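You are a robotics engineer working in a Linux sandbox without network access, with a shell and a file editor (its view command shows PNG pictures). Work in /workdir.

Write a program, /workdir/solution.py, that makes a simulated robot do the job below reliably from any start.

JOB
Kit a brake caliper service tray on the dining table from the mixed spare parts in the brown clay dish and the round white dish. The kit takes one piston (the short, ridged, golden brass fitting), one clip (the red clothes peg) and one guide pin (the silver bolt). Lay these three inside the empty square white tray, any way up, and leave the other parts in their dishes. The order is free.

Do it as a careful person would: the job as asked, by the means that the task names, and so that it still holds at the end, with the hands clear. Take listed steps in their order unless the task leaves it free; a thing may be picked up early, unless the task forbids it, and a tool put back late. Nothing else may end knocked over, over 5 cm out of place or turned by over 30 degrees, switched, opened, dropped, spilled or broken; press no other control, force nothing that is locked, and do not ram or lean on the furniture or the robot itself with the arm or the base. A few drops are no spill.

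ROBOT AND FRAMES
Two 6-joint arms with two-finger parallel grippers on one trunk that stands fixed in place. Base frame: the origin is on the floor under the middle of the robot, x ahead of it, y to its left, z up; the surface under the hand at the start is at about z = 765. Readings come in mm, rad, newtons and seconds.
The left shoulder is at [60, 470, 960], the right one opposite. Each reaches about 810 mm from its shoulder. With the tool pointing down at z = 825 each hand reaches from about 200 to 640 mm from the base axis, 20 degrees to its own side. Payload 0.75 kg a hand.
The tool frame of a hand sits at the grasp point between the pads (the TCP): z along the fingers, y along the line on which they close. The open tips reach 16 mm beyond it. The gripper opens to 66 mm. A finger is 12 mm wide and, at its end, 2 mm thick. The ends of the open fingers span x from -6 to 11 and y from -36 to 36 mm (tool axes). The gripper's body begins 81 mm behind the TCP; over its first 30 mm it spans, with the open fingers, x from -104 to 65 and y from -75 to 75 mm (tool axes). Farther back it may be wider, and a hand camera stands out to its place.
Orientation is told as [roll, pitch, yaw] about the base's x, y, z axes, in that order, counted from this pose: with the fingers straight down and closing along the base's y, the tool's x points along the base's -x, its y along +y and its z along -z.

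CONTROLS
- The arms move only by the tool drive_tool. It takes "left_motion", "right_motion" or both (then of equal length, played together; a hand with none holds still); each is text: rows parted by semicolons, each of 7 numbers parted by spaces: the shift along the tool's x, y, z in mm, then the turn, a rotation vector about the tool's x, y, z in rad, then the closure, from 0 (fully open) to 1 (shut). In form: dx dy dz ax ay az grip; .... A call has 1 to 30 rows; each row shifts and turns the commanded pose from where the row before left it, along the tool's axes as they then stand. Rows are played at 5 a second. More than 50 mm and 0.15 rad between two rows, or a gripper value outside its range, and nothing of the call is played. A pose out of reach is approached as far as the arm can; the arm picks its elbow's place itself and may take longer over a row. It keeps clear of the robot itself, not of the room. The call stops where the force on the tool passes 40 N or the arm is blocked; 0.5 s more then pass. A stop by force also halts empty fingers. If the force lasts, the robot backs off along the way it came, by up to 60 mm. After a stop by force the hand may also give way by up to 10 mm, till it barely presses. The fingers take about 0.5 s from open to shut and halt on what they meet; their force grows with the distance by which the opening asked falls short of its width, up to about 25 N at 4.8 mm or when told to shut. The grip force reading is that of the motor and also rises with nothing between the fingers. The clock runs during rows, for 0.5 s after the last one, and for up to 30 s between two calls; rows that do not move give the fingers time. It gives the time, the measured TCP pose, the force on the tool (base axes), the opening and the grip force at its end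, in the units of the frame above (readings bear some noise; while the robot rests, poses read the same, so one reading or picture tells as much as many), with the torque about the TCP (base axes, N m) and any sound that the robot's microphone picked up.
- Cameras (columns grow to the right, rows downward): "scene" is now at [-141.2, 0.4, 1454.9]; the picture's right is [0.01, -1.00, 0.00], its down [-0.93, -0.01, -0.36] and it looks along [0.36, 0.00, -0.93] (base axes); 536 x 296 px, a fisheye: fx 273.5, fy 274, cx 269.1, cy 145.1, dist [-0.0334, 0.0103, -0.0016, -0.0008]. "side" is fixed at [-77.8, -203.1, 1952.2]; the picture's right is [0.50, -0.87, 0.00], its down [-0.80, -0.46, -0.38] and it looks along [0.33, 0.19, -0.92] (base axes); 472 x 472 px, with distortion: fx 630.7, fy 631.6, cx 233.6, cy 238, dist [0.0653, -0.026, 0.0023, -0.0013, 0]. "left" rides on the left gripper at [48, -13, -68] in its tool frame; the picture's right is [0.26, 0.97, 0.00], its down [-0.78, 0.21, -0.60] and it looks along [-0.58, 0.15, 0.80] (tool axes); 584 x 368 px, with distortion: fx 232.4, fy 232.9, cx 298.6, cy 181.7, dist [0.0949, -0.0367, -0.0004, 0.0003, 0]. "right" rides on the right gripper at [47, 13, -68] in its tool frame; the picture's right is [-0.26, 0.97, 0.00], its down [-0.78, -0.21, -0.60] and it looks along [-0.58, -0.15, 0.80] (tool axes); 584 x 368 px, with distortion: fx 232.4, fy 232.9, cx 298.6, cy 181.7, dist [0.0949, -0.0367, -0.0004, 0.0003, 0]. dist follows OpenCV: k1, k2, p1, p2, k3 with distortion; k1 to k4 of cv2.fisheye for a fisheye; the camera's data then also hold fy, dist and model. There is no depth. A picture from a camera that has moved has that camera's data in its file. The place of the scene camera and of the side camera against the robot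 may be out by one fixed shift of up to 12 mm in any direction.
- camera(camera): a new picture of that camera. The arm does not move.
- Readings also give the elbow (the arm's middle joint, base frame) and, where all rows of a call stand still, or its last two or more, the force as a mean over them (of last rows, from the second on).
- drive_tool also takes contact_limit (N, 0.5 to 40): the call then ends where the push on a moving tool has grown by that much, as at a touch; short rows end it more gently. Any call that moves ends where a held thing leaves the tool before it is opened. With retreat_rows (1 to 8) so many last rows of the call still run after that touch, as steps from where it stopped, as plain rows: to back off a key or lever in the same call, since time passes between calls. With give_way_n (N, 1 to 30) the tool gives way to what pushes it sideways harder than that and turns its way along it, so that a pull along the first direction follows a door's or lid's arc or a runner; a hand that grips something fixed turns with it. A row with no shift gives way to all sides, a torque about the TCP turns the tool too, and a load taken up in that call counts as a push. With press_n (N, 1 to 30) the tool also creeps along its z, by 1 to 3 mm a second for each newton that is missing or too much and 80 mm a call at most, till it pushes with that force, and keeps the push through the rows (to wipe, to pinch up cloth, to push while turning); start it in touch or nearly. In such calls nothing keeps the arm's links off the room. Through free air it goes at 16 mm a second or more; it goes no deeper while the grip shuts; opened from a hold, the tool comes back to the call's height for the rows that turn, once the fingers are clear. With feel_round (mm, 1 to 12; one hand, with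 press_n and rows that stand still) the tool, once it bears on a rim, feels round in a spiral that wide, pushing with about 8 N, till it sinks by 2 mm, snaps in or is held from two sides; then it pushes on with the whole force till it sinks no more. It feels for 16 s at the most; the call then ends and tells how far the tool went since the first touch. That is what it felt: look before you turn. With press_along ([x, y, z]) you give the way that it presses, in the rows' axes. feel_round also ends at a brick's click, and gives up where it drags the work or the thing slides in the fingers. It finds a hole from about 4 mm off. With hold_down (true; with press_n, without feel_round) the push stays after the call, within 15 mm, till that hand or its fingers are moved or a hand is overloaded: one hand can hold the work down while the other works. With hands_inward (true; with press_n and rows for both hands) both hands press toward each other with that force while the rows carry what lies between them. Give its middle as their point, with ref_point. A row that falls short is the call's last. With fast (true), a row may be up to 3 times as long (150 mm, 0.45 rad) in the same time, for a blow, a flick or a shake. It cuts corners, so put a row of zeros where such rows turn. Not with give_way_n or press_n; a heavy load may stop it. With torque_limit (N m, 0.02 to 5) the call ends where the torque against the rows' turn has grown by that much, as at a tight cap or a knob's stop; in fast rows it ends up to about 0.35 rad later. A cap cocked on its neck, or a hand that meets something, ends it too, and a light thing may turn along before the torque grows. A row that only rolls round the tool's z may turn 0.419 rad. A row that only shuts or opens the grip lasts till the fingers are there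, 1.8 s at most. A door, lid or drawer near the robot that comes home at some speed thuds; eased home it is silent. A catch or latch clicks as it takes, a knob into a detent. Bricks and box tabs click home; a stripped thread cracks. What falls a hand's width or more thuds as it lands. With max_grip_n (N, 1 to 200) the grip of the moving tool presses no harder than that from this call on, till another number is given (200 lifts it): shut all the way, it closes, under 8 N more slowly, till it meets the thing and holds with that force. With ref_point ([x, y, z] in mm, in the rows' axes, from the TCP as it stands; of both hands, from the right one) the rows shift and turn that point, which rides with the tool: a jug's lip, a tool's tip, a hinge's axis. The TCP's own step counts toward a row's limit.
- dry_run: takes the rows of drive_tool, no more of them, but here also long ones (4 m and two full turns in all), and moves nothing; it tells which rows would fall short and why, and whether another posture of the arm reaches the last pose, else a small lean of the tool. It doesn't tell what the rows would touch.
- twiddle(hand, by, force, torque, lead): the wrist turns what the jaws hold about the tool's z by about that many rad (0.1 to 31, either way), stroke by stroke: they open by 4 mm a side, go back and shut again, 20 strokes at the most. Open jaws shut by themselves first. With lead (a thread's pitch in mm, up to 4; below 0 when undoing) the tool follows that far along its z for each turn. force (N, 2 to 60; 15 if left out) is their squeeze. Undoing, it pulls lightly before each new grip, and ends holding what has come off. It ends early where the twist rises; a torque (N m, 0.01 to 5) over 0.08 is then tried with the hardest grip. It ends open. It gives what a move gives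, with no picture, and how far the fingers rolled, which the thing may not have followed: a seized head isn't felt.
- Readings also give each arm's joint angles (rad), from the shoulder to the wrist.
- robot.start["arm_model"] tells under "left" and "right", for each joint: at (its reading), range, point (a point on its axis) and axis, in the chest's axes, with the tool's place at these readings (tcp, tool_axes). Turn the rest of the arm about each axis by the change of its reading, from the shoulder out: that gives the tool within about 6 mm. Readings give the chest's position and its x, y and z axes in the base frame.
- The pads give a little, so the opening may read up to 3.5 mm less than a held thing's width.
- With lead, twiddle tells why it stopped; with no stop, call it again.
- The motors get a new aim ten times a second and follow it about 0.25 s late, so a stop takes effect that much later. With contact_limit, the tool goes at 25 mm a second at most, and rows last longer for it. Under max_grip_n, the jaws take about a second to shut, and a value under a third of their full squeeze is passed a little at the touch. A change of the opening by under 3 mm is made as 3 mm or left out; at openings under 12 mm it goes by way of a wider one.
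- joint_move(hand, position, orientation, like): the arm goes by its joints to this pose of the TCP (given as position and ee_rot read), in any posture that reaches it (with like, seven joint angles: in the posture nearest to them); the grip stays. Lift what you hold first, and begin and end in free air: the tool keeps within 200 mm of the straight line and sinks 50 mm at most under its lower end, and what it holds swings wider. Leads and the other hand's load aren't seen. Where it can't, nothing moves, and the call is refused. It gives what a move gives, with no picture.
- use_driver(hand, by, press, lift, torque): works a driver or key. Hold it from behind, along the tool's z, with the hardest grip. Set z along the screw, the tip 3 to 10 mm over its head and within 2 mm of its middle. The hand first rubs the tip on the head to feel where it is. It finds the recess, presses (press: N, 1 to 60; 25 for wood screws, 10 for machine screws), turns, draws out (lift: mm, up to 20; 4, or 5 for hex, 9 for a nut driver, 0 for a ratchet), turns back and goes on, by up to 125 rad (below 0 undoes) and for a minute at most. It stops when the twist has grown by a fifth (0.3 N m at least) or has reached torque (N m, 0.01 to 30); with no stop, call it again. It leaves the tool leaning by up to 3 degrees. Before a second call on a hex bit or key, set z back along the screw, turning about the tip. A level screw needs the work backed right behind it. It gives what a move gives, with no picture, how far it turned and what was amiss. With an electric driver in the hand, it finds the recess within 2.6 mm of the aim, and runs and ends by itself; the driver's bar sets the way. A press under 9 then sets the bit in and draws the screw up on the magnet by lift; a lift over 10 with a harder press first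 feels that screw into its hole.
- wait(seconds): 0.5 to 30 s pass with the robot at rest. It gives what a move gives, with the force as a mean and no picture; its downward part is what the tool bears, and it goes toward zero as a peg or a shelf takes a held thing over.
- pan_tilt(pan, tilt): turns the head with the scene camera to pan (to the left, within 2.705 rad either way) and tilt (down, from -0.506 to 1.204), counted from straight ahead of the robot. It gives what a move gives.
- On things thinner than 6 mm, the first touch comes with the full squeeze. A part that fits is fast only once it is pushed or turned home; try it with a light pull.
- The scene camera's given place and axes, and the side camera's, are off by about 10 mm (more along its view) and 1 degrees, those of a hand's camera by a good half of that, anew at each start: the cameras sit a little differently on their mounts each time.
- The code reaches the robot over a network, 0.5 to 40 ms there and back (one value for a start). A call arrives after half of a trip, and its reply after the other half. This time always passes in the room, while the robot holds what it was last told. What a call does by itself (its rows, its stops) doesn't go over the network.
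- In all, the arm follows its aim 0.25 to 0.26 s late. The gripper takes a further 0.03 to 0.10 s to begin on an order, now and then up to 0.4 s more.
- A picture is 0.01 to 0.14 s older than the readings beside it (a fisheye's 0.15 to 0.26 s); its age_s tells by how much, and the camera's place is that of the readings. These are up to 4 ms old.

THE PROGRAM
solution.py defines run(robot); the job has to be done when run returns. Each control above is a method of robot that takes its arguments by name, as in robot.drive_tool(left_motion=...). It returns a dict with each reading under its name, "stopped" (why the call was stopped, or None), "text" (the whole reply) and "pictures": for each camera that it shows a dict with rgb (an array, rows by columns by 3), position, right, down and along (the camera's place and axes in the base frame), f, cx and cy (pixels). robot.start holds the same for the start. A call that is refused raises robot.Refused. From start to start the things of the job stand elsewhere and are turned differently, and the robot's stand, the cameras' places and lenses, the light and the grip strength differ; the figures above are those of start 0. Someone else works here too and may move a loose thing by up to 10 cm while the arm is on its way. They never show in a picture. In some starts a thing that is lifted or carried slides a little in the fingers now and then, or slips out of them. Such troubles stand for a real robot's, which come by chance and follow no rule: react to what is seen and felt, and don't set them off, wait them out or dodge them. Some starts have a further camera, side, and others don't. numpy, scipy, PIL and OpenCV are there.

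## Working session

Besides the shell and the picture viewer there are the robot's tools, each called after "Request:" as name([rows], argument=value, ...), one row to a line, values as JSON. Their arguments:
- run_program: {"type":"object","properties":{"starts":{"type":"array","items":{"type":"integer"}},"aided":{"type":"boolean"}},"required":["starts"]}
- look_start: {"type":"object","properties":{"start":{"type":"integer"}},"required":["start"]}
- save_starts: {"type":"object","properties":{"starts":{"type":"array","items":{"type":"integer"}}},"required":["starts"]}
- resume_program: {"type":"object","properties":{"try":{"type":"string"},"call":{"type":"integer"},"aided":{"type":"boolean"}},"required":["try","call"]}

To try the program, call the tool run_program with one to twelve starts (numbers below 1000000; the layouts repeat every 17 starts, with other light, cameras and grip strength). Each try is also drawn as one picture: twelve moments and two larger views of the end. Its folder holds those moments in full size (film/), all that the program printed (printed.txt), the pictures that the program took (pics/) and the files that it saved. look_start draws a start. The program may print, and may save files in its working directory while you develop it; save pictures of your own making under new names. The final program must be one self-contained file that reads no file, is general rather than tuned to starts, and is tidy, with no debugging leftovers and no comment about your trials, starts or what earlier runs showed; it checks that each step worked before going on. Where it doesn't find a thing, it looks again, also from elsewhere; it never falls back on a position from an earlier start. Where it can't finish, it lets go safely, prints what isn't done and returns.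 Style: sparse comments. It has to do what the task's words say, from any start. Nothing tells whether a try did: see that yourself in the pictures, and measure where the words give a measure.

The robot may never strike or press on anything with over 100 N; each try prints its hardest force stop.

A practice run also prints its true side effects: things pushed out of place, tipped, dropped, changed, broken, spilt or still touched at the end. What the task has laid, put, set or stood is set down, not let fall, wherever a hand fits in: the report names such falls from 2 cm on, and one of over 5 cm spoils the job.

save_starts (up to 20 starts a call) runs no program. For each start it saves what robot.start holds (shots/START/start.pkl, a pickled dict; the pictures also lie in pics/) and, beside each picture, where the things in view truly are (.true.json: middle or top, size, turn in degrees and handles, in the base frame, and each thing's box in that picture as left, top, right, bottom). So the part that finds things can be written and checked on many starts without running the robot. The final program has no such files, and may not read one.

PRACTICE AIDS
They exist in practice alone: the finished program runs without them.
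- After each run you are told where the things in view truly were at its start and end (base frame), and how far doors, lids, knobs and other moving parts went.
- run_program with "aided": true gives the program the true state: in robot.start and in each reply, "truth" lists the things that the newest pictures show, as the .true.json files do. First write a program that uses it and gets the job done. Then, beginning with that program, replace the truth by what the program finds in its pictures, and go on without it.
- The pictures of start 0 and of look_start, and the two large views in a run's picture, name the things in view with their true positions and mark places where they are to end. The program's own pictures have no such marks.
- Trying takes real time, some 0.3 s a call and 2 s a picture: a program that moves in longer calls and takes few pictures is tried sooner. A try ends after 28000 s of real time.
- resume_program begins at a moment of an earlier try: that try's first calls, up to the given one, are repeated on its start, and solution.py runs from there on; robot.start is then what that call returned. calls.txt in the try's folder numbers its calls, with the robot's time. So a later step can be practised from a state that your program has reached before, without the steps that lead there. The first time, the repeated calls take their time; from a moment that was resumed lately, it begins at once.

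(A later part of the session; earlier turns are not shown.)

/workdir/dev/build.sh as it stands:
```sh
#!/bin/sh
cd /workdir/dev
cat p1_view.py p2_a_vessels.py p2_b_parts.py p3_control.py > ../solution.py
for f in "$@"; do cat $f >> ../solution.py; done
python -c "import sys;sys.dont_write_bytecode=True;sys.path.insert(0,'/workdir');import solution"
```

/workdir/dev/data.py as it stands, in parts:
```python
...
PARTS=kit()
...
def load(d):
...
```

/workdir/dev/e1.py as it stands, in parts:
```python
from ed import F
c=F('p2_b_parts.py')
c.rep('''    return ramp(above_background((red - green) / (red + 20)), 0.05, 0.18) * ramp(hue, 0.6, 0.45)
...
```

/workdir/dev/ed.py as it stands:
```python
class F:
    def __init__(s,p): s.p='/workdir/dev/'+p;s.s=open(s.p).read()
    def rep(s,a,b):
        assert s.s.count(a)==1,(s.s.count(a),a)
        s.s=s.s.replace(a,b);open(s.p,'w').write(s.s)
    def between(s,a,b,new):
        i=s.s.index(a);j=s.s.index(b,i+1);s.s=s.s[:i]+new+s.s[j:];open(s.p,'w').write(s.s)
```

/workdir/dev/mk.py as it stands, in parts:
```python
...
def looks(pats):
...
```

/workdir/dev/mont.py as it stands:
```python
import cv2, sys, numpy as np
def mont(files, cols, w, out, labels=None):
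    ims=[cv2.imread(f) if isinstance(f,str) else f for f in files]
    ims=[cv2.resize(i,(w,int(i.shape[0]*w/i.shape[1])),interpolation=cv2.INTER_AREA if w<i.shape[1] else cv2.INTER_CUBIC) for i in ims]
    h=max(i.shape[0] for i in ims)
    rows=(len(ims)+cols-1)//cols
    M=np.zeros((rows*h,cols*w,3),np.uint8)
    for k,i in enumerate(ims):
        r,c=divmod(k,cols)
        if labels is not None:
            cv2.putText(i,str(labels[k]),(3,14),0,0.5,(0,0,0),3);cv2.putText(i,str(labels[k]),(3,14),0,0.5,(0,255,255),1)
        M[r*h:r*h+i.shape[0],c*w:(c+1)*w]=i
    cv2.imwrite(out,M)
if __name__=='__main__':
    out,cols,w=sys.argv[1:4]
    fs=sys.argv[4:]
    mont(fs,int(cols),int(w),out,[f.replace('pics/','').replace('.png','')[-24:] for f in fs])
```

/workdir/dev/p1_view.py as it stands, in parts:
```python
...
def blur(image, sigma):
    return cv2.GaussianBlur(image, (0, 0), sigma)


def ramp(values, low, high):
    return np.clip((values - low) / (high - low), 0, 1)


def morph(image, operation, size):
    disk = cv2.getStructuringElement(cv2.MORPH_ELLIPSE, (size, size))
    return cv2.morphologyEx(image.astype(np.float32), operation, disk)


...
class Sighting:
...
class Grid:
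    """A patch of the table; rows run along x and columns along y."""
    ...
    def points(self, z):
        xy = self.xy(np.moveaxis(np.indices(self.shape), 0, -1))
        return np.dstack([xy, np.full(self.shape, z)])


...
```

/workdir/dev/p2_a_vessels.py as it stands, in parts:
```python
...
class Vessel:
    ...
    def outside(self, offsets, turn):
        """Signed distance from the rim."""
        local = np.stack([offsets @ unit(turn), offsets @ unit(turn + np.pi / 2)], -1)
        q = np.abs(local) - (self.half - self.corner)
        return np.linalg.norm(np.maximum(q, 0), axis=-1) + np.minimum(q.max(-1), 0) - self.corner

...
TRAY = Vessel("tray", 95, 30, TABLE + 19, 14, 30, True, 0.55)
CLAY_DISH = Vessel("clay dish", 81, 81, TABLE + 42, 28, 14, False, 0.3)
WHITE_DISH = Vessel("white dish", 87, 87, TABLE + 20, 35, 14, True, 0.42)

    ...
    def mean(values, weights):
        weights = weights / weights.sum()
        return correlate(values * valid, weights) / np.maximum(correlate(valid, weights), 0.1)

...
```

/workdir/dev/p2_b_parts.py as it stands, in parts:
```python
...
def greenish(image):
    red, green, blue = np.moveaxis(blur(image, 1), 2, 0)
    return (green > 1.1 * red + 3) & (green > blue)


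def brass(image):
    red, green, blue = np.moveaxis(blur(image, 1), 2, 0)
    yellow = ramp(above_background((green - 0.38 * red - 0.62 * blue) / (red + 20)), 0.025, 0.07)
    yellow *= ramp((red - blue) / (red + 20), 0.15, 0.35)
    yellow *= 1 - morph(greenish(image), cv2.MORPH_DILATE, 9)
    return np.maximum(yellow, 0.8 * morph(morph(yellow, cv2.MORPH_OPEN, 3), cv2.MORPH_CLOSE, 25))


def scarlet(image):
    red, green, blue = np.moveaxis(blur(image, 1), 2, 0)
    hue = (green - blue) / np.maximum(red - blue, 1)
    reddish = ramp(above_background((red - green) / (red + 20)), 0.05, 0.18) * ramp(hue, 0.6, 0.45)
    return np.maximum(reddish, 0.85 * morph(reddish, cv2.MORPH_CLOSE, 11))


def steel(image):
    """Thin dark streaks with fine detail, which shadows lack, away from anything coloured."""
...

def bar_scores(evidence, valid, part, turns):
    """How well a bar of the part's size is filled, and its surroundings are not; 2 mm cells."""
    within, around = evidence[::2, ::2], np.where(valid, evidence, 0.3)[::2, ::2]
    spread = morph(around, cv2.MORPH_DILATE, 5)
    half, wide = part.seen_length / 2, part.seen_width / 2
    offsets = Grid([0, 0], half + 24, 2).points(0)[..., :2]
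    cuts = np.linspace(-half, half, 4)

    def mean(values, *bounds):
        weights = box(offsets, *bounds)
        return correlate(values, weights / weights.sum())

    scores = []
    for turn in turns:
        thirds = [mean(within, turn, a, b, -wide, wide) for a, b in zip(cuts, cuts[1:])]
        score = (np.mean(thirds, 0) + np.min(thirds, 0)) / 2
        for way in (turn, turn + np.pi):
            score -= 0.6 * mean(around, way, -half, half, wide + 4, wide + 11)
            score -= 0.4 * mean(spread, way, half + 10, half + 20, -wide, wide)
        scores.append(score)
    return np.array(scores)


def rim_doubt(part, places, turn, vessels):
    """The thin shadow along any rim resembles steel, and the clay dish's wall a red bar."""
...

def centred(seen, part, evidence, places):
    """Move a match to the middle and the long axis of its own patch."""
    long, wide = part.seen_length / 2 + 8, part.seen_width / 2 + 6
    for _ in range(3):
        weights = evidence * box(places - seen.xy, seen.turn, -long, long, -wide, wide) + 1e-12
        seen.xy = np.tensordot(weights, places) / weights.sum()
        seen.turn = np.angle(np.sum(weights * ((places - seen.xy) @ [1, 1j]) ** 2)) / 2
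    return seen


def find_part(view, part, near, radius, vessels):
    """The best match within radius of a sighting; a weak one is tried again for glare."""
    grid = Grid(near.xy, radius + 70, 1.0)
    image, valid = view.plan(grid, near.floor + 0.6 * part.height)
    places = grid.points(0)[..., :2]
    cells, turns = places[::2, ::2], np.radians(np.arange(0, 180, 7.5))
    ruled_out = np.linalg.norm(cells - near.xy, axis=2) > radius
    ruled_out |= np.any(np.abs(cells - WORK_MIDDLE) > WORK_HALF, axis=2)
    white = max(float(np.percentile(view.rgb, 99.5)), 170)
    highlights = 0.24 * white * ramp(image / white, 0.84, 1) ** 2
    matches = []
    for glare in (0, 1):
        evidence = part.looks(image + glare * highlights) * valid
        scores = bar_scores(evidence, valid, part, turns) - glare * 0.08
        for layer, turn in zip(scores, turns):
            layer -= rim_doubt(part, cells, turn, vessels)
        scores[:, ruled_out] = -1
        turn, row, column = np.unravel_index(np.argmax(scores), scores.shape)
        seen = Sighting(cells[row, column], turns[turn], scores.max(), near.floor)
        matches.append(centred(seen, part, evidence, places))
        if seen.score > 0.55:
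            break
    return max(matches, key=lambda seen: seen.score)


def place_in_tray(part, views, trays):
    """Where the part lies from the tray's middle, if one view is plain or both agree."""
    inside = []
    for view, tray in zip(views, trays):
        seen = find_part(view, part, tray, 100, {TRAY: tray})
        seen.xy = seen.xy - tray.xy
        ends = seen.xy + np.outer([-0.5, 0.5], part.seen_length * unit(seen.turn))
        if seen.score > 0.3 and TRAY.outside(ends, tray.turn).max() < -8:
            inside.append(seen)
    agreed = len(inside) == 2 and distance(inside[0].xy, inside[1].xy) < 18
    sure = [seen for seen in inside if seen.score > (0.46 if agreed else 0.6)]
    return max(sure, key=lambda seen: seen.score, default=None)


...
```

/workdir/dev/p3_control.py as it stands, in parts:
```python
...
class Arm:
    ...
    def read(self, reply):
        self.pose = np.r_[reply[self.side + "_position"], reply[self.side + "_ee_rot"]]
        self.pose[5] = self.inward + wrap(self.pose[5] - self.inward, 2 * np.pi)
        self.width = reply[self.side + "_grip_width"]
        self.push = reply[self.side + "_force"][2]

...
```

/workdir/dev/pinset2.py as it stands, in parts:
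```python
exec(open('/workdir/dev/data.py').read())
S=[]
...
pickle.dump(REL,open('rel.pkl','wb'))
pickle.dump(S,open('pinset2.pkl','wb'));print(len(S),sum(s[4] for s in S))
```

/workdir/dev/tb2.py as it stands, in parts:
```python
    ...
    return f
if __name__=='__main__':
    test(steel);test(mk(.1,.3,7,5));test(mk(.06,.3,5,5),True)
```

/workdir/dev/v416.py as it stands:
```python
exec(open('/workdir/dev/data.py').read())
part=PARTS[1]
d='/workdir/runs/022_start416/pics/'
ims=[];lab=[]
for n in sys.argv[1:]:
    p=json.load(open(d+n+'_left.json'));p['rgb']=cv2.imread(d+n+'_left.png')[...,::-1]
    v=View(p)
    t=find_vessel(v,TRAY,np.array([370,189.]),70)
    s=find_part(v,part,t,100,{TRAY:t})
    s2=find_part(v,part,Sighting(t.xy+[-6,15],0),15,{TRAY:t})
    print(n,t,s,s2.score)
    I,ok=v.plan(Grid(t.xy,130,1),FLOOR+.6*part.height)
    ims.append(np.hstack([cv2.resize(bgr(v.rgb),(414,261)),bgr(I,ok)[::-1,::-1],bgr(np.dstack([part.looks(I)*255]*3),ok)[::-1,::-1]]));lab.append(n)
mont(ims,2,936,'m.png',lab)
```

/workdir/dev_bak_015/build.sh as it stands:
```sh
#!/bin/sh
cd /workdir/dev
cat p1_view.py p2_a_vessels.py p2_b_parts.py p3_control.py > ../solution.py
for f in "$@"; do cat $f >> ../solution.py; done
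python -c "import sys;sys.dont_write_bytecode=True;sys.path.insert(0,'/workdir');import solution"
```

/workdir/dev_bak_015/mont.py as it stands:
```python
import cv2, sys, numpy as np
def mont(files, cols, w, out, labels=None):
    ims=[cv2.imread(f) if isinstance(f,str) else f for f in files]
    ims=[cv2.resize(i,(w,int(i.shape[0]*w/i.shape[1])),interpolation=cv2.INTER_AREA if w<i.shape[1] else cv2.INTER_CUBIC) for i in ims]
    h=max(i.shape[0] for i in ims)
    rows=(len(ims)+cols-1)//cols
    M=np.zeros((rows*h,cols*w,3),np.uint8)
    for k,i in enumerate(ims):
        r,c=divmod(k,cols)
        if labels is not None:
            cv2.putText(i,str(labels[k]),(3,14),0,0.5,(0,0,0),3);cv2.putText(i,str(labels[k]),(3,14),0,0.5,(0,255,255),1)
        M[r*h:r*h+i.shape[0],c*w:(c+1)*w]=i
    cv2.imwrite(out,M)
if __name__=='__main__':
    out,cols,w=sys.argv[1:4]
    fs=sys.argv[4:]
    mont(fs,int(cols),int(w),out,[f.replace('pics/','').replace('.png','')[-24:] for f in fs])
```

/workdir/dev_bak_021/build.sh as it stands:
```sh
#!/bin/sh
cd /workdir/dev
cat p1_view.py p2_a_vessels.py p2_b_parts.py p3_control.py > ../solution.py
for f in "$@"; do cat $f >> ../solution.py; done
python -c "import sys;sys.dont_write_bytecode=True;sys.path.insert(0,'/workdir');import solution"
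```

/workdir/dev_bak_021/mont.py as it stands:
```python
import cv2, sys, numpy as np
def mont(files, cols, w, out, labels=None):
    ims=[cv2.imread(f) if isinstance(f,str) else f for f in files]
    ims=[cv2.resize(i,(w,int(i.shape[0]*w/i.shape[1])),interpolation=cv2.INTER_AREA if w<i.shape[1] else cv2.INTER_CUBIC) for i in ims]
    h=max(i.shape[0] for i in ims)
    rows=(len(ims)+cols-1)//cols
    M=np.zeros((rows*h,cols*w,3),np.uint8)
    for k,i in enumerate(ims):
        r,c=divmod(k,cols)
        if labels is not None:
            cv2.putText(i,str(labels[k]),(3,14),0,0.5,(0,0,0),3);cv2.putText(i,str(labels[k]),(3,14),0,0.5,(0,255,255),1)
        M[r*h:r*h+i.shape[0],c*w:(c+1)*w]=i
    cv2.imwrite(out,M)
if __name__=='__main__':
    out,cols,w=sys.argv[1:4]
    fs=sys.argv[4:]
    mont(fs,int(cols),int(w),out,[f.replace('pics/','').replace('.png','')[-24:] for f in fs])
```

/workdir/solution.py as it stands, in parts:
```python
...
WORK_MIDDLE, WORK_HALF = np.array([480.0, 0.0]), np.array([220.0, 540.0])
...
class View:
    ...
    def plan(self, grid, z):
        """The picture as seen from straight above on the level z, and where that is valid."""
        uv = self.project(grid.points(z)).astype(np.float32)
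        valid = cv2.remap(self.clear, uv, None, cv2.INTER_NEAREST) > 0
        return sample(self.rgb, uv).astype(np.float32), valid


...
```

```bash
cd /workdir/dev; cat > tp6.py <<'E'
exec(open('/workdir/dev/data.py').read())
import dataclasses
from multiprocessing import Pool
cv2.setNumThreads(1)
S=pickle.load(open('pinset2.pkl','rb'));pin=PARTS[1]
g=Grid([0,0],170,1);places=g.points(0)[...,:2];cells=places[::2,::2];turns=np.radians(np.arange(0,180,7.5))
def pieces(image):
    image = blur(image, 0.7)
    light = np.log(image.mean(2) + 20)
    green = morph(morph(greenish(image), cv2.MORPH_OPEN, 5), cv2.MORPH_DILATE, 11)
    coloured = np.max([ramp(np.ptp(image, axis=2), 50, 70), brass(image), scarlet(image), green], 0)
    return light,morph(morph(coloured, cv2.MORPH_OPEN, 9), cv2.MORPH_DILATE, 15)
def streaks(light,width,contrast,glint,floor=.017):
    dark = np.maximum(morph(light, cv2.MORPH_BLACKHAT, width) - floor, 0)
    return morph(np.tanh(dark / contrast), cv2.MORPH_CLOSE, glint)
def cur(L): return streaks(L,13,.13,9)*(.2+.8*morph(streaks(L,5,.06,11),cv2.MORPH_DILATE,3))
exec(open(sys.argv[1]).read())
def one(k):
    label,png,vn,turn,want,white=S[k];X=cv2.imdecode(png,-1);I=X[...,:3].astype(np.float32);ok=X[...,3]>0
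    ves=TRAY if vn=='tray' else WHITE_DISH;L,col=pieces(I)
    doubt=np.array([rim_doubt(pin,cells,t,{ves:Sighting(np.zeros(2),turn)}) for t in turns])
    zone=(abs(cells[...,0]+3)<22)&(abs(cells[...,1])<45) if ves is TRAY else np.linalg.norm(cells-[35,0],axis=2)<22
    inner=ves.outside(cells,turn)<-20;out=[]
    for name,(f,w) in VAR.items():
        sc=(bar_scores(f(L)*(1-col)*ok,ok,dataclasses.replace(pin,seen_width=w),turns)-doubt).max(0)
        sc[np.linalg.norm(cells,axis=2)>125]=-1;t=np.nan
        if want:
            z=np.where(zone,sc,-1);t=z.max();p=cells[np.unravel_index(z.argmax(),z.shape)]
            sc[np.linalg.norm(cells-p,axis=2)<30]=-1
        out.append((t,sc[inner].max(),sc.max()))
    return out
if __name__=='__main__':
    ks=list(range(len(S)))
    if len(sys.argv)>2: ks=pickle.load(open('hard.pkl','rb'))
    R=np.array(Pool(2).map(one,ks));pickle.dump((ks,R),open('R.pkl','wb'))
    for j,name in enumerate(VAR):
        print('==',name)
        for vn in('tray','white dish'):
            m=np.array([S[k][2]==vn for k in ks]);idx=np.array(ks)[m];r=R[m,j]
            o=np.argsort(r[:,0]);print(vn,'true',np.nanpercentile(r[:,0],[0,2,5,10,25,50]),[(S[idx[i]][0][4:].rsplit(' ',2)[0],round(r[i,0],2)) for i in o[:5]])
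            for c,n in((1,'false in'),(2,'false any')):
                o=np.argsort(-r[:,c]);print('    ',n,[(S[idx[i]][0][4:].strip(),round(float(r[i,c]),2)) for i in o[:5]])
E
cat > va.py <<'E'
VAR={'cur':(cur,7)}
E
time python tp6.py va.py | sed 's/np.float[0-9]*//g'
```

```text
== cur
tray true [0.16 0.21 0.24 0.36 0.65 0.73] [('416', (0.16)), ('416', (0.16)), ('416', (0.18)), ('416', (0.19)), ('416', (0.21))]
     false in [('112 9 left', 0.35), ('112 46 left', 0.34), ('209 9 left', 0.34), ('112 55 right', 0.32), ('111 52 right', 0.31)]
     false any [('101 50 right', 0.4), ('102 85 right', 0.38), ('101 122 right', 0.35), ('112 9 left', 0.35), ('112 46 left', 0.34)]
white dish true [0.2  0.4  0.45 0.54 0.69 0.76] [('416', (0.2)), ('416', (0.33)), ('218 47', (0.4)), ('123456 49', (0.42)), ('416', (0.44))]
     false in [('314 87 left', 0.27), ('416 000 right', 0.26), ('104 45 left', 0.26), ('206 100 right', 0.26), ('107 49 left', 0.25)]
     false any [('108 90 right', 0.44), ('108 88 right', 0.43), ('108 53 right', 0.35), ('208 85 left', 0.34), ('211 92 right', 0.32)]
real	2m23.969s
user	4m38.059s
sys	0m5.166s
```

```bash
cd /workdir/dev; cp R.pkl R0.pkl; cat > hv.py <<'E'
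import sys;sys.argv=['x','va.py'];__name__='x'
exec(open('/workdir/dev/tp6.py').read())
ks,R=pickle.load(open('R0.pkl','rb'));R=R[:,0]
lo=list(np.argsort(R[:,0])[:50]);fi=list(np.argsort(-R[:,1])[:45]);fa=list(np.argsort(-R[:,2])[:30])
pickle.dump(sorted(set(lo+fi+fa)),open('hard.pkl','wb'));print(len(set(lo+fi+fa)))
print([(S[k][0][4:],S[k][2][0],round(float(R[k,0]),2)) for k in lo])
ims=[];lab=[]
for k in lo[0:40:2]+fi[0:24:2]+fa[:4]:
    X=cv2.imdecode(S[k][1],-1);I=X[...,:3].astype(np.float32);ok=X[...,3]>0
    c=slice(60,281)
    ims.append(np.hstack([bgr(I,ok)[c,c][::-1,::-1],bgr(np.dstack([steel(I)*255]*3),ok)[c,c][::-1,::-1]]));lab.append(S[k][0][4:]+str(R[k].round(2)))
mont(ims,4,442,'m.png',lab)
E
python hv.py
```

```text
108
[('416 160 left', 't', 0.16), ('416 222 left', 't', 0.16), ('416 202 left', 't', 0.18), ('416 211 left', 't', 0.19), ('416 055 left', 'w', 0.2), ('416 097 left', 't', 0.21), ('416 186 left', 't', 0.22), ('416 137 left', 't', 0.22), ('416 175 left', 't', 0.22), ('416 170 left', 't', 0.23), ('416 216 left', 't', 0.23), ('416 141 left', 't', 0.24), ('416 155 left', 't', 0.24), ('416 181 left', 't', 0.26), ('416 227 left', 't', 0.27), ('416 214 left', 't', 0.27), ('416 146 left', 't', 0.3), ('416 224 left', 't', 0.33), ('416 057 left', 'w', 0.33), ('416 173 left', 't', 0.34), ('416 183 left', 't', 0.34), ('416 191 left', 't', 0.35), ('416 095 left', 't', 0.37), ('218 47 left ', 'w', 0.4), ('123456 49 left ', 'w', 0.42), ('416 135 left', 't', 0.43), ('416 060 left', 'w', 0.44), ('218 49 left ', 'w', 0.45), ('212 47 left ', 'w', 0.45), ('107 47 left ', 'w', 0.49), ('218 51 left ', 'w', 0.49), ('800008 122 left ', 't', 0.51), ('416 200 left', 't', 0.51), ('208 80 left ', 't', 0.52), ('416 158 left', 't', 0.52), ('208 82 left ', 't', 0.52), ('209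 121 left ', 't', 0.54), ('2002 55 right ', 'w', 0.54), ('2002 57 right ', 'w', 0.54), ('105 130 left ', 't', 0.55), ('212 120 left ', 't', 0.55), ('208 121 left ', 't', 0.56), ('105 125 left ', 't', 0.57), ('654321 121 left ', 't', 0.57), ('218 123 left ', 't', 0.57), ('105 135 left ', 't', 0.58), ('654321 47 left ', 'w', 0.58), ('416 000 right', 'w', 0.59), ('314 82 left ', 't', 0.59), ('105 138 left ', 't', 0.6)]
```

View /workdir/dev/m.png

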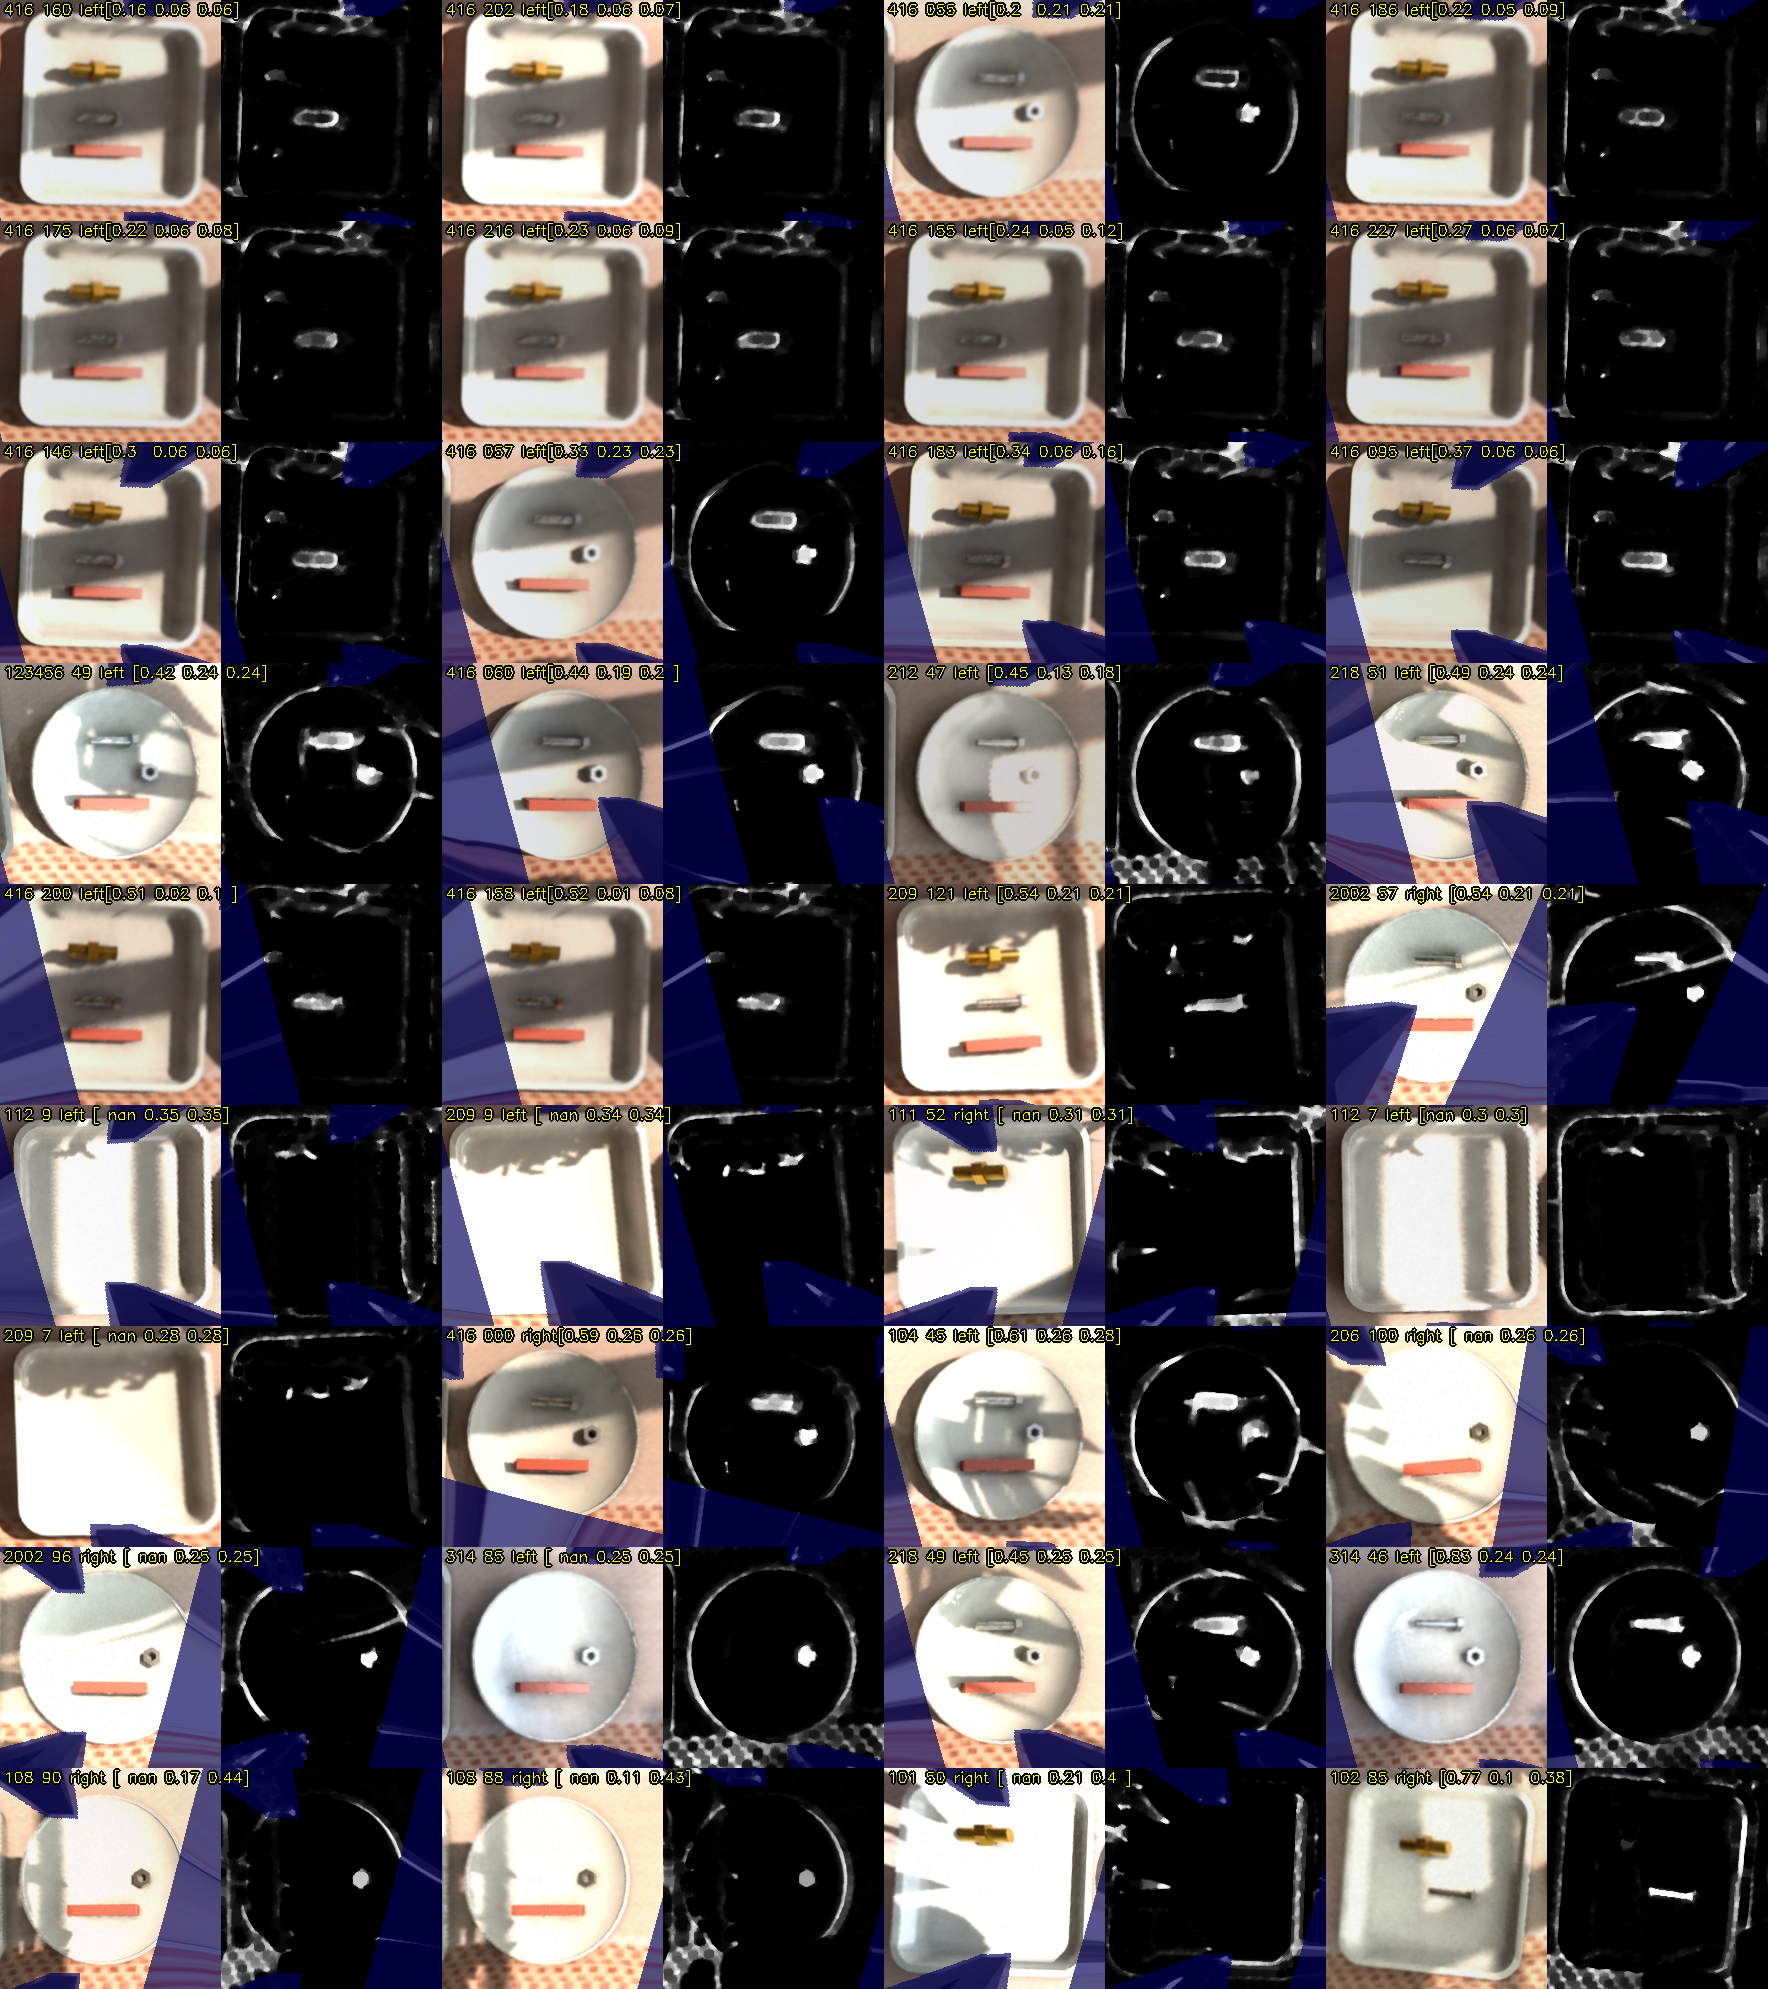

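```bash
cd /workdir/dev; cat > vb.py <<'E'
def w1(L): return streaks(L,13,.08,17)*(.2+.8*morph(streaks(L,5,.03,19),cv2.MORPH_DILATE,3))
def w2(L): return morph(np.minimum(2*cur(L),1),cv2.MORPH_CLOSE,15)
def w3(L): return np.minimum(3*cur(L),1)
def w4(L): return morph(ramp(cur(L),.08,.4),cv2.MORPH_CLOSE,15)
VAR={'cur':(cur,7),'w1':(w1,14),'w2':(w2,14),'w3':(w3,15),'w4':(w4,15)}
E
time python tp6.py vb.py h | sed 's/np.float[0-9]*//g'; cat > cmb.py <<'E'
import pickle,numpy as np
ks,R=pickle.load(open('R.pkl','rb'))
for j in range(1,R.shape[1]):
    for pen in (0,.1,.2):
        M=np.maximum(R[:,0],R[:,j]-pen);print(j,pen,np.sort(M[:,0])[:8].round(2),np.sort(M[:,1])[::-1][:5].round(2),np.sort(M[:,2])[::-1][:6].round(2))
E
python cmb.py
```

```text
== cur
tray true [0.16 0.16 0.19 0.22 0.26 0.52] [('416', (0.16)), ('416', (0.16)), ('416', (0.18)), ('416', (0.19)), ('416', (0.21))]
     false in [('112 9 left', 0.35), ('112 46 left', 0.34), ('209 9 left', 0.34), ('112 55 right', 0.32), ('111 52 right', 0.31)]
     false any [('101 50 right', 0.4), ('102 85 right', 0.38), ('101 122 right', 0.35), ('112 9 left', 0.35), ('112 46 left', 0.34)]
white dish true [0.2  0.25 0.33 0.39 0.45 0.54] [('416', (0.2)), ('416', (0.33)), ('218 47', (0.4)), ('123456 49', (0.42)), ('416', (0.44))]
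     false in [('314 87 left', 0.27), ('416 000 right', 0.26), ('104 45 left', 0.26), ('206 100 right', 0.26), ('107 49 left', 0.25)]
     false any [('108 90 right', 0.44), ('108 88 right', 0.43), ('108 53 right', 0.35), ('208 85 left', 0.34), ('211 92 right', 0.32)]
== w1
tray true [0.44 0.45 0.45 0.49 0.55 0.66] [('208 82', (0.44)), ('416', (0.45)), ('102 85', (0.45)), ('208 121', (0.46)), ('102 118', (0.47))]
     false in [('111 45 left', 0.42), ('112 46 left', 0.39), ('209 81 left', 0.38), ('111 52 right', 0.37), ('112 48 left', 0.36)]
     false any [('213 9 left', 0.46), ('101 50 right', 0.44), ('111 45 left', 0.42), ('112 46 left', 0.39), ('3003 7 left', 0.39)]
white dish true [0.36 0.38 0.42 0.49 0.6  0.69] [('2002 55', (0.36)), ('2002 57', (0.42)), ('108 53', (0.49)), ('211 55', (0.5)), ('208 46', (0.56))]
     false in [('104 85 left', 0.45), ('107 85 left', 0.45), ('104 45 left', 0.38), ('314 87 left', 0.37), ('107 47 left', 0.36)]
     false any [('416 101 left', 0.47), ('104 85 left', 0.45), ('107 85 left', 0.45), ('416 060 left', 0.44), ('3003 94 right', 0.42)]
== w2
tray true [0.44 0.47 0.47 0.51 0.58 0.72] [('208 82', (0.44)), ('416', (0.47)), ('208 121', (0.47)), ('102 85', (0.47)), ('102 118', (0.5))]
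     false in [('111 45 left', 0.46), ('111 52 right', 0.43), ('112 46 left', 0.39), ('209 81 left', 0.39), ('209 9 left', 0.36)]
     false any [('101 50 right', 0.48), ('111 45 left', 0.46), ('213 9 left', 0.46), ('416 173 left', 0.44), ('111 52 right', 0.43)]
white dish true [0.39 0.39 0.4  0.5  0.62 0.71] [('2002 55', (0.39)), ('2002 57', (0.4)), ('108 53', (0.52)), ('211 55', (0.53)), ('208 46', (0.57))]
     false in [('104 85 left', 0.47), ('107 85 left', 0.43), ('104 45 left', 0.42), ('314 87 left', 0.36), ('654321 87 left', 0.36)]
     false any [('416 101 left', 0.52), ('416 060 left', 0.5), ('104 85 left', 0.47), ('107 85 left', 0.43), ('104 45 left', 0.42)]
== w3
tray true [0.44 0.46 0.47 0.5  0.58 0.7 ] [('208 82', (0.44)), ('208 121', (0.46)), ('102 85', (0.46)), ('208 80', (0.49)), ('102 118', (0.49))]
     false in [('111 45 left', 0.4), ('111 52 right', 0.4), ('307 54 right', 0.36), ('112 46 left', 0.36), ('112 9 left', 0.34)]
     false any [('111 45 left', 0.4), ('111 52 right', 0.4), ('307 54 right', 0.36), ('112 46 left', 0.36), ('101 50 right', 0.35)]
white dish true [0.41 0.42 0.43 0.51 0.56 0.68] [('2002 55', (0.41)), ('2002 57', (0.43)), ('211 55', (0.52)), ('108 53', (0.52)), ('208 46', (0.55))]
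     false in [('104 85 left', 0.51), ('104 45 left', 0.47), ('107 85 left', 0.41), ('208 85 left', 0.4), ('123456 49 left', 0.39)]
     false any [('104 85 left', 0.51), ('104 45 left', 0.47), ('107 85 left', 0.41), ('208 85 left', 0.4), ('416 060 left', 0.4)]
== w4
tray true [0.42 0.45 0.47 0.48 0.57 0.75] [('208 82', (0.42)), ('208 121', (0.45)), ('102 85', (0.46)), ('307 93', (0.47)), ('102 118', (0.47))]
     false in [('111 45 left', 0.54), ('112 46 left', 0.46), ('111 52 right', 0.45), ('112 48 left', 0.4), ('209 81 left', 0.4)]
     false any [('111 45 left', 0.54), ('101 50 right', 0.52), ('213 9 left', 0.51), ('416 173 left', 0.49), ('416 183 left', 0.47)]
white dish true [0.4  0.43 0.47 0.48 0.62 0.73] [('2002 55', (0.4)), ('108 53', (0.47)), ('211 55', (0.48)), ('2002 57', (0.54)), ('208 46', (0.55))]
     false in [('104 85 left', 0.52), ('107 85 left', 0.48), ('104 45 left', 0.47), ('123456 49 left', 0.4), ('107 49 left', 0.38)]
     false any [('416 101 left', 0.56), ('416 060 left', 0.54), ('104 85 left', 0.52), ('107 85 left', 0.48), ('104 45 left', 0.47)]
1 0 [0.45 0.52 0.52 0.54 0.54 0.54 0.54 0.56] [0.45 0.45 0.42 0.39 0.38] [0.47 0.46 0.45 0.45 0.44 0.44]
1 0.1 [0.35 0.44 0.46 0.47 0.5  0.52 0.52 0.53] [0.35 0.35 0.35 0.34 0.34] [0.44 0.43 0.4  0.38 0.37 0.36]
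1 0.2 [0.25 0.34 0.36 0.37 0.4  0.43 0.44 0.46] [0.35 0.34 0.34 0.32 0.31] [0.44 0.43 0.4  0.38 0.35 0.35]
2 0 [0.47 0.52 0.52 0.54 0.54 0.54 0.56 0.58] [0.47 0.46 0.43 0.43 0.42] [0.52 0.5  0.48 0.47 0.46 0.46]
2 0.1 [0.37 0.48 0.49 0.52 0.52 0.53 0.54 0.54] [0.37 0.36 0.35 0.34 0.34] [0.44 0.43 0.42 0.4  0.4  0.38]
2 0.2 [0.27 0.38 0.39 0.43 0.49 0.49 0.49 0.5 ] [0.35 0.34 0.34 0.32 0.31] [0.44 0.43 0.4  0.38 0.35 0.35]
3 0 [0.5  0.52 0.52 0.54 0.54 0.54 0.56 0.56] [0.51 0.47 0.41 0.4  0.4 ] [0.51 0.47 0.44 0.43 0.41 0.4 ]
3 0.1 [0.4  0.46 0.48 0.5  0.52 0.52 0.53 0.54] [0.41 0.37 0.35 0.34 0.34] [0.44 0.43 0.41 0.4  0.38 0.37]
3 0.2 [0.3  0.36 0.38 0.4  0.43 0.45 0.45 0.45] [0.35 0.34 0.34 0.32 0.31] [0.44 0.43 0.4  0.38 0.35 0.35]
4 0 [0.49 0.52 0.52 0.54 0.54 0.54 0.56 0.61] [0.54 0.52 0.48 0.47 0.46] [0.56 0.54 0.54 0.52 0.52 0.51]
4 0.1 [0.39 0.52 0.52 0.54 0.54 0.54 0.54 0.56] [0.44 0.42 0.38 0.37 0.36] [0.46 0.44 0.44 0.44 0.43 0.42]
4 0.2 [0.29 0.44 0.48 0.49 0.52 0.52 0.52 0.53] [0.35 0.34 0.34 0.34 0.32] [0.44 0.43 0.4  0.38 0.36 0.35]
real	1m28.875s
user	2m50.835s
sys	0m0.987s
```

```bash
cd /workdir/dev; python - <<'E'
from ed import F
c=F('p2_b_parts.py')
c.rep('''def bar_scores(evidence, valid, part, turns):
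    """How well a bar of the part's size is filled, and its surroundings are not; 2 mm cells."""''','''def bar_scores(evidence, valid, size, turns):
    """How well a bar of this size is filled, and its surroundings are not; 2 mm cells."""''')
c.rep('''    half, wide = part.seen_length / 2, part.seen_width / 2
''','''    half, wide = size / 2
''')
c.rep('''def centred(seen, part, evidence, places):''','''def centred(seen, size, evidence, places):''')
c.rep('''    long, wide = part.seen_length / 2 + 8, part.seen_width / 2 + 6
''','''    long, wide = size / 2 + [8, 6]
''')
c.between('def find_part(','def place_in_tray','''def appearances(part, image, white):
    """Evidence, width and handicap for the part in plain light, in shade and in glare."""
    plain = part.looks(image)
    yield plain, part.seen_width, 0.0
    if part.looks is steel:
        # In shade, steel is as bright as what it lies on, and only a dark outline shows.
        yield morph(ramp(plain, 0.08, 0.4), cv2.MORPH_CLOSE, 15), part.seen_width + 8, 0.17
    highlights = 0.24 * white * ramp(image / white, 0.84, 1) ** 2
    yield part.looks(image + highlights), part.seen_width, 0.08


def find_part(view, part, near, radius, vessels):
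    """The best match within radius of a sighting."""
    grid = Grid(near.xy, radius + 70, 1.0)
    image, valid = view.plan(grid, near.floor + 0.6 * part.height)
    places = grid.points(0)[..., :2]
    cells, turns = places[::2, ::2], np.radians(np.arange(0, 180, 7.5))
    ruled_out = np.linalg.norm(cells - near.xy, axis=2) > radius
    ruled_out |= np.any(np.abs(cells - WORK_MIDDLE) > WORK_HALF, axis=2)
    white = max(float(np.percentile(view.rgb, 99.5)), 170)
    matches = []
    for evidence, width, handicap in appearances(part, image, white):
        evidence, size = evidence * valid, np.array([part.seen_length, width])
        scores = bar_scores(evidence, valid, size, turns) - handicap
        for layer, turn in zip(scores, turns):
            layer -= rim_doubt(part, cells, turn, vessels)
        scores[:, ruled_out] = -1
        turn, row, column = np.unravel_index(np.argmax(scores), scores.shape)
        seen = Sighting(cells[row, column], turns[turn], scores.max(), near.floor)
        matches.append(centred(seen, size, evidence, places))
        if seen.score > 0.6:
            break
    return max(matches, key=lambda seen: seen.score)


''')
E
python v416.py 095 097 135 137 173 175 | sed 's/np.float[0-9]*//g'
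cat > rp.py <<'E'
# replay every logged find_part call for the pin with the new code, compare with the logged result
exec(open('/workdir/dev/data.py').read())
from multiprocessing import Pool
cv2.setNumThreads(1)
def one(d):
    out=[]
    L=[l for l in open(d+'/notes.txt') if ' find_part( guide pin' in l]
    L=[m for m in (re.match(r'(\d+) find_part\( guide pin <(-?\d+),(-?\d+) (-?\d+)d s\S+ f(\d+)> (\d+)\) -> <(-?\d+),(-?\d+) (-?\d+)d s(\S+)',l) for l in L) if m and int(m[6])<50 and float(m[10])<=.61]
    if not L: return out
    V=load(d)
    for m in L:
        i,x,y,t,f,r,x2,y2,t2,s=map(float,m.groups())
        v=[v for v in V if v.i<i and v.cam in('left','right')][-1]
        n=find_part(v,PARTS[1],Sighting(np.array([x,y]),0,0,f+.5),r,{})
        out.append(f"{d.split('start')[-1]} {i:.0f} r{r:.0f} s {s:.2f}->{n.score:.2f} d {(n.xy-[x2,y2]).round(1)} turn {t2%180-90:.0f}->{np.degrees(n.turn)%180-90:.0f}")
    return out
D=[d for d in sorted(glob.glob('/workdir/runs/0*')) if os.path.exists(d+'/notes.txt') and '_PLAN' not in open(d+'/solution.py').read()]
for o in Pool(2).map(one,D):
    for l in o: print(l)
E
time python rp.py
```

```text
095 Sighting(xy=array([375., 194.]), turn=(-0.05235987755982989), score=(0.66271615), floor=770.5) Sighting(xy=array([365.69, 205.01]), turn=(1.443283980523565), score=(0.74712473), floor=770.5) 0.76495296
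097 Sighting(xy=array([375. , 206.5]), turn=(-0.05235987755982989), score=(1.0222676), floor=770.5) Sighting(xy=array([367. , 216.9]), turn=(1.4388544918935413), score=(0.55142665), floor=770.5) 0.5340597
135 Sighting(xy=array([377.5, 194. ]), turn=(-0.05235987755982989), score=(0.6639204), floor=770.5) Sighting(xy=array([367.08, 204.57]), turn=(1.5075543734537282), score=(0.70599306), floor=770.5) 0.6870382
137 Sighting(xy=array([375. , 206.5]), turn=(-0.05235987755982989), score=(0.9837207), floor=770.5) Sighting(xy=array([366.79, 220.78]), turn=(1.4158682783130867), score=(0.25692028), floor=770.5) 0.25845534
173 Sighting(xy=array([375., 194.]), turn=(-0.05235987755982989), score=(0.70218265), floor=770.5) Sighting(xy=array([367.11, 206.3 ]), turn=(1.4683182502596437), score=(0.7113405), floor=770.5) 0.71624756
175 Sighting(xy=array([375. , 206.5]), turn=(-0.05235987755982989), score=(0.9804022), floor=770.5) Sighting(xy=array([369.37, 219.04]), turn=(-1.569470021800861), score=(0.5268363), floor=770.5) 0.5298154
100 59 r22 s 0.59->0.62 d [ 0.7 -0.7] turn -8->-8
104 50 r22 s 0.58->0.59 d [-0.2  1.4] turn -1->-1
106 51 r22 s 0.60->0.67 d [0.4 0.9] turn 3->4
110 52 r22 s 0.28->0.41 d [0.3 6.9] turn -4->-3
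110 103 r30 s 0.59->0.63 d [0.3 0.5] turn -2->-2
2002 58 r30 s 0.55->0.55 d [0.5 1.3] turn -10->-8
2002 60 r22 s 0.54->0.51 d [-0.3  0. ] turn -8->-8
50005 51 r22 s 0.18->0.25 d [-1.   6.7] turn -4->-1
50005 101 r30 s 0.40->0.73 d [0.3 3.8] turn -2->-2
50005 103 r22 s 0.39->0.70 d [0.5 5.4] turn -3->-3
654321 52 r22 s 0.53->0.52 d [0.2 1. ] turn -1->-1
800008 49 r30 s 0.56->0.75 d [0.3 0.3] turn 4->3
800008 51 r22 s 0.59->0.68 d [-0.2 -0.1] turn 3->1
218 52 r30 s 0.49->0.56 d [-0.2 -0.5] turn -6->-4
218 54 r22 s 0.52->0.51 d [-0.5  1.3] turn 1->1
real	0m5.329s
user	0m9.290s
sys	0m0.389s
```

```bash
cd /workdir/dev; ./build.sh; awk 'length>100' ../solution.py; wc -l ../solution.py; python -m pyflakes ../solution.py 2>&1 | head
```

```text
980 ../solution.py
python3.13: No module named pyflakes
```

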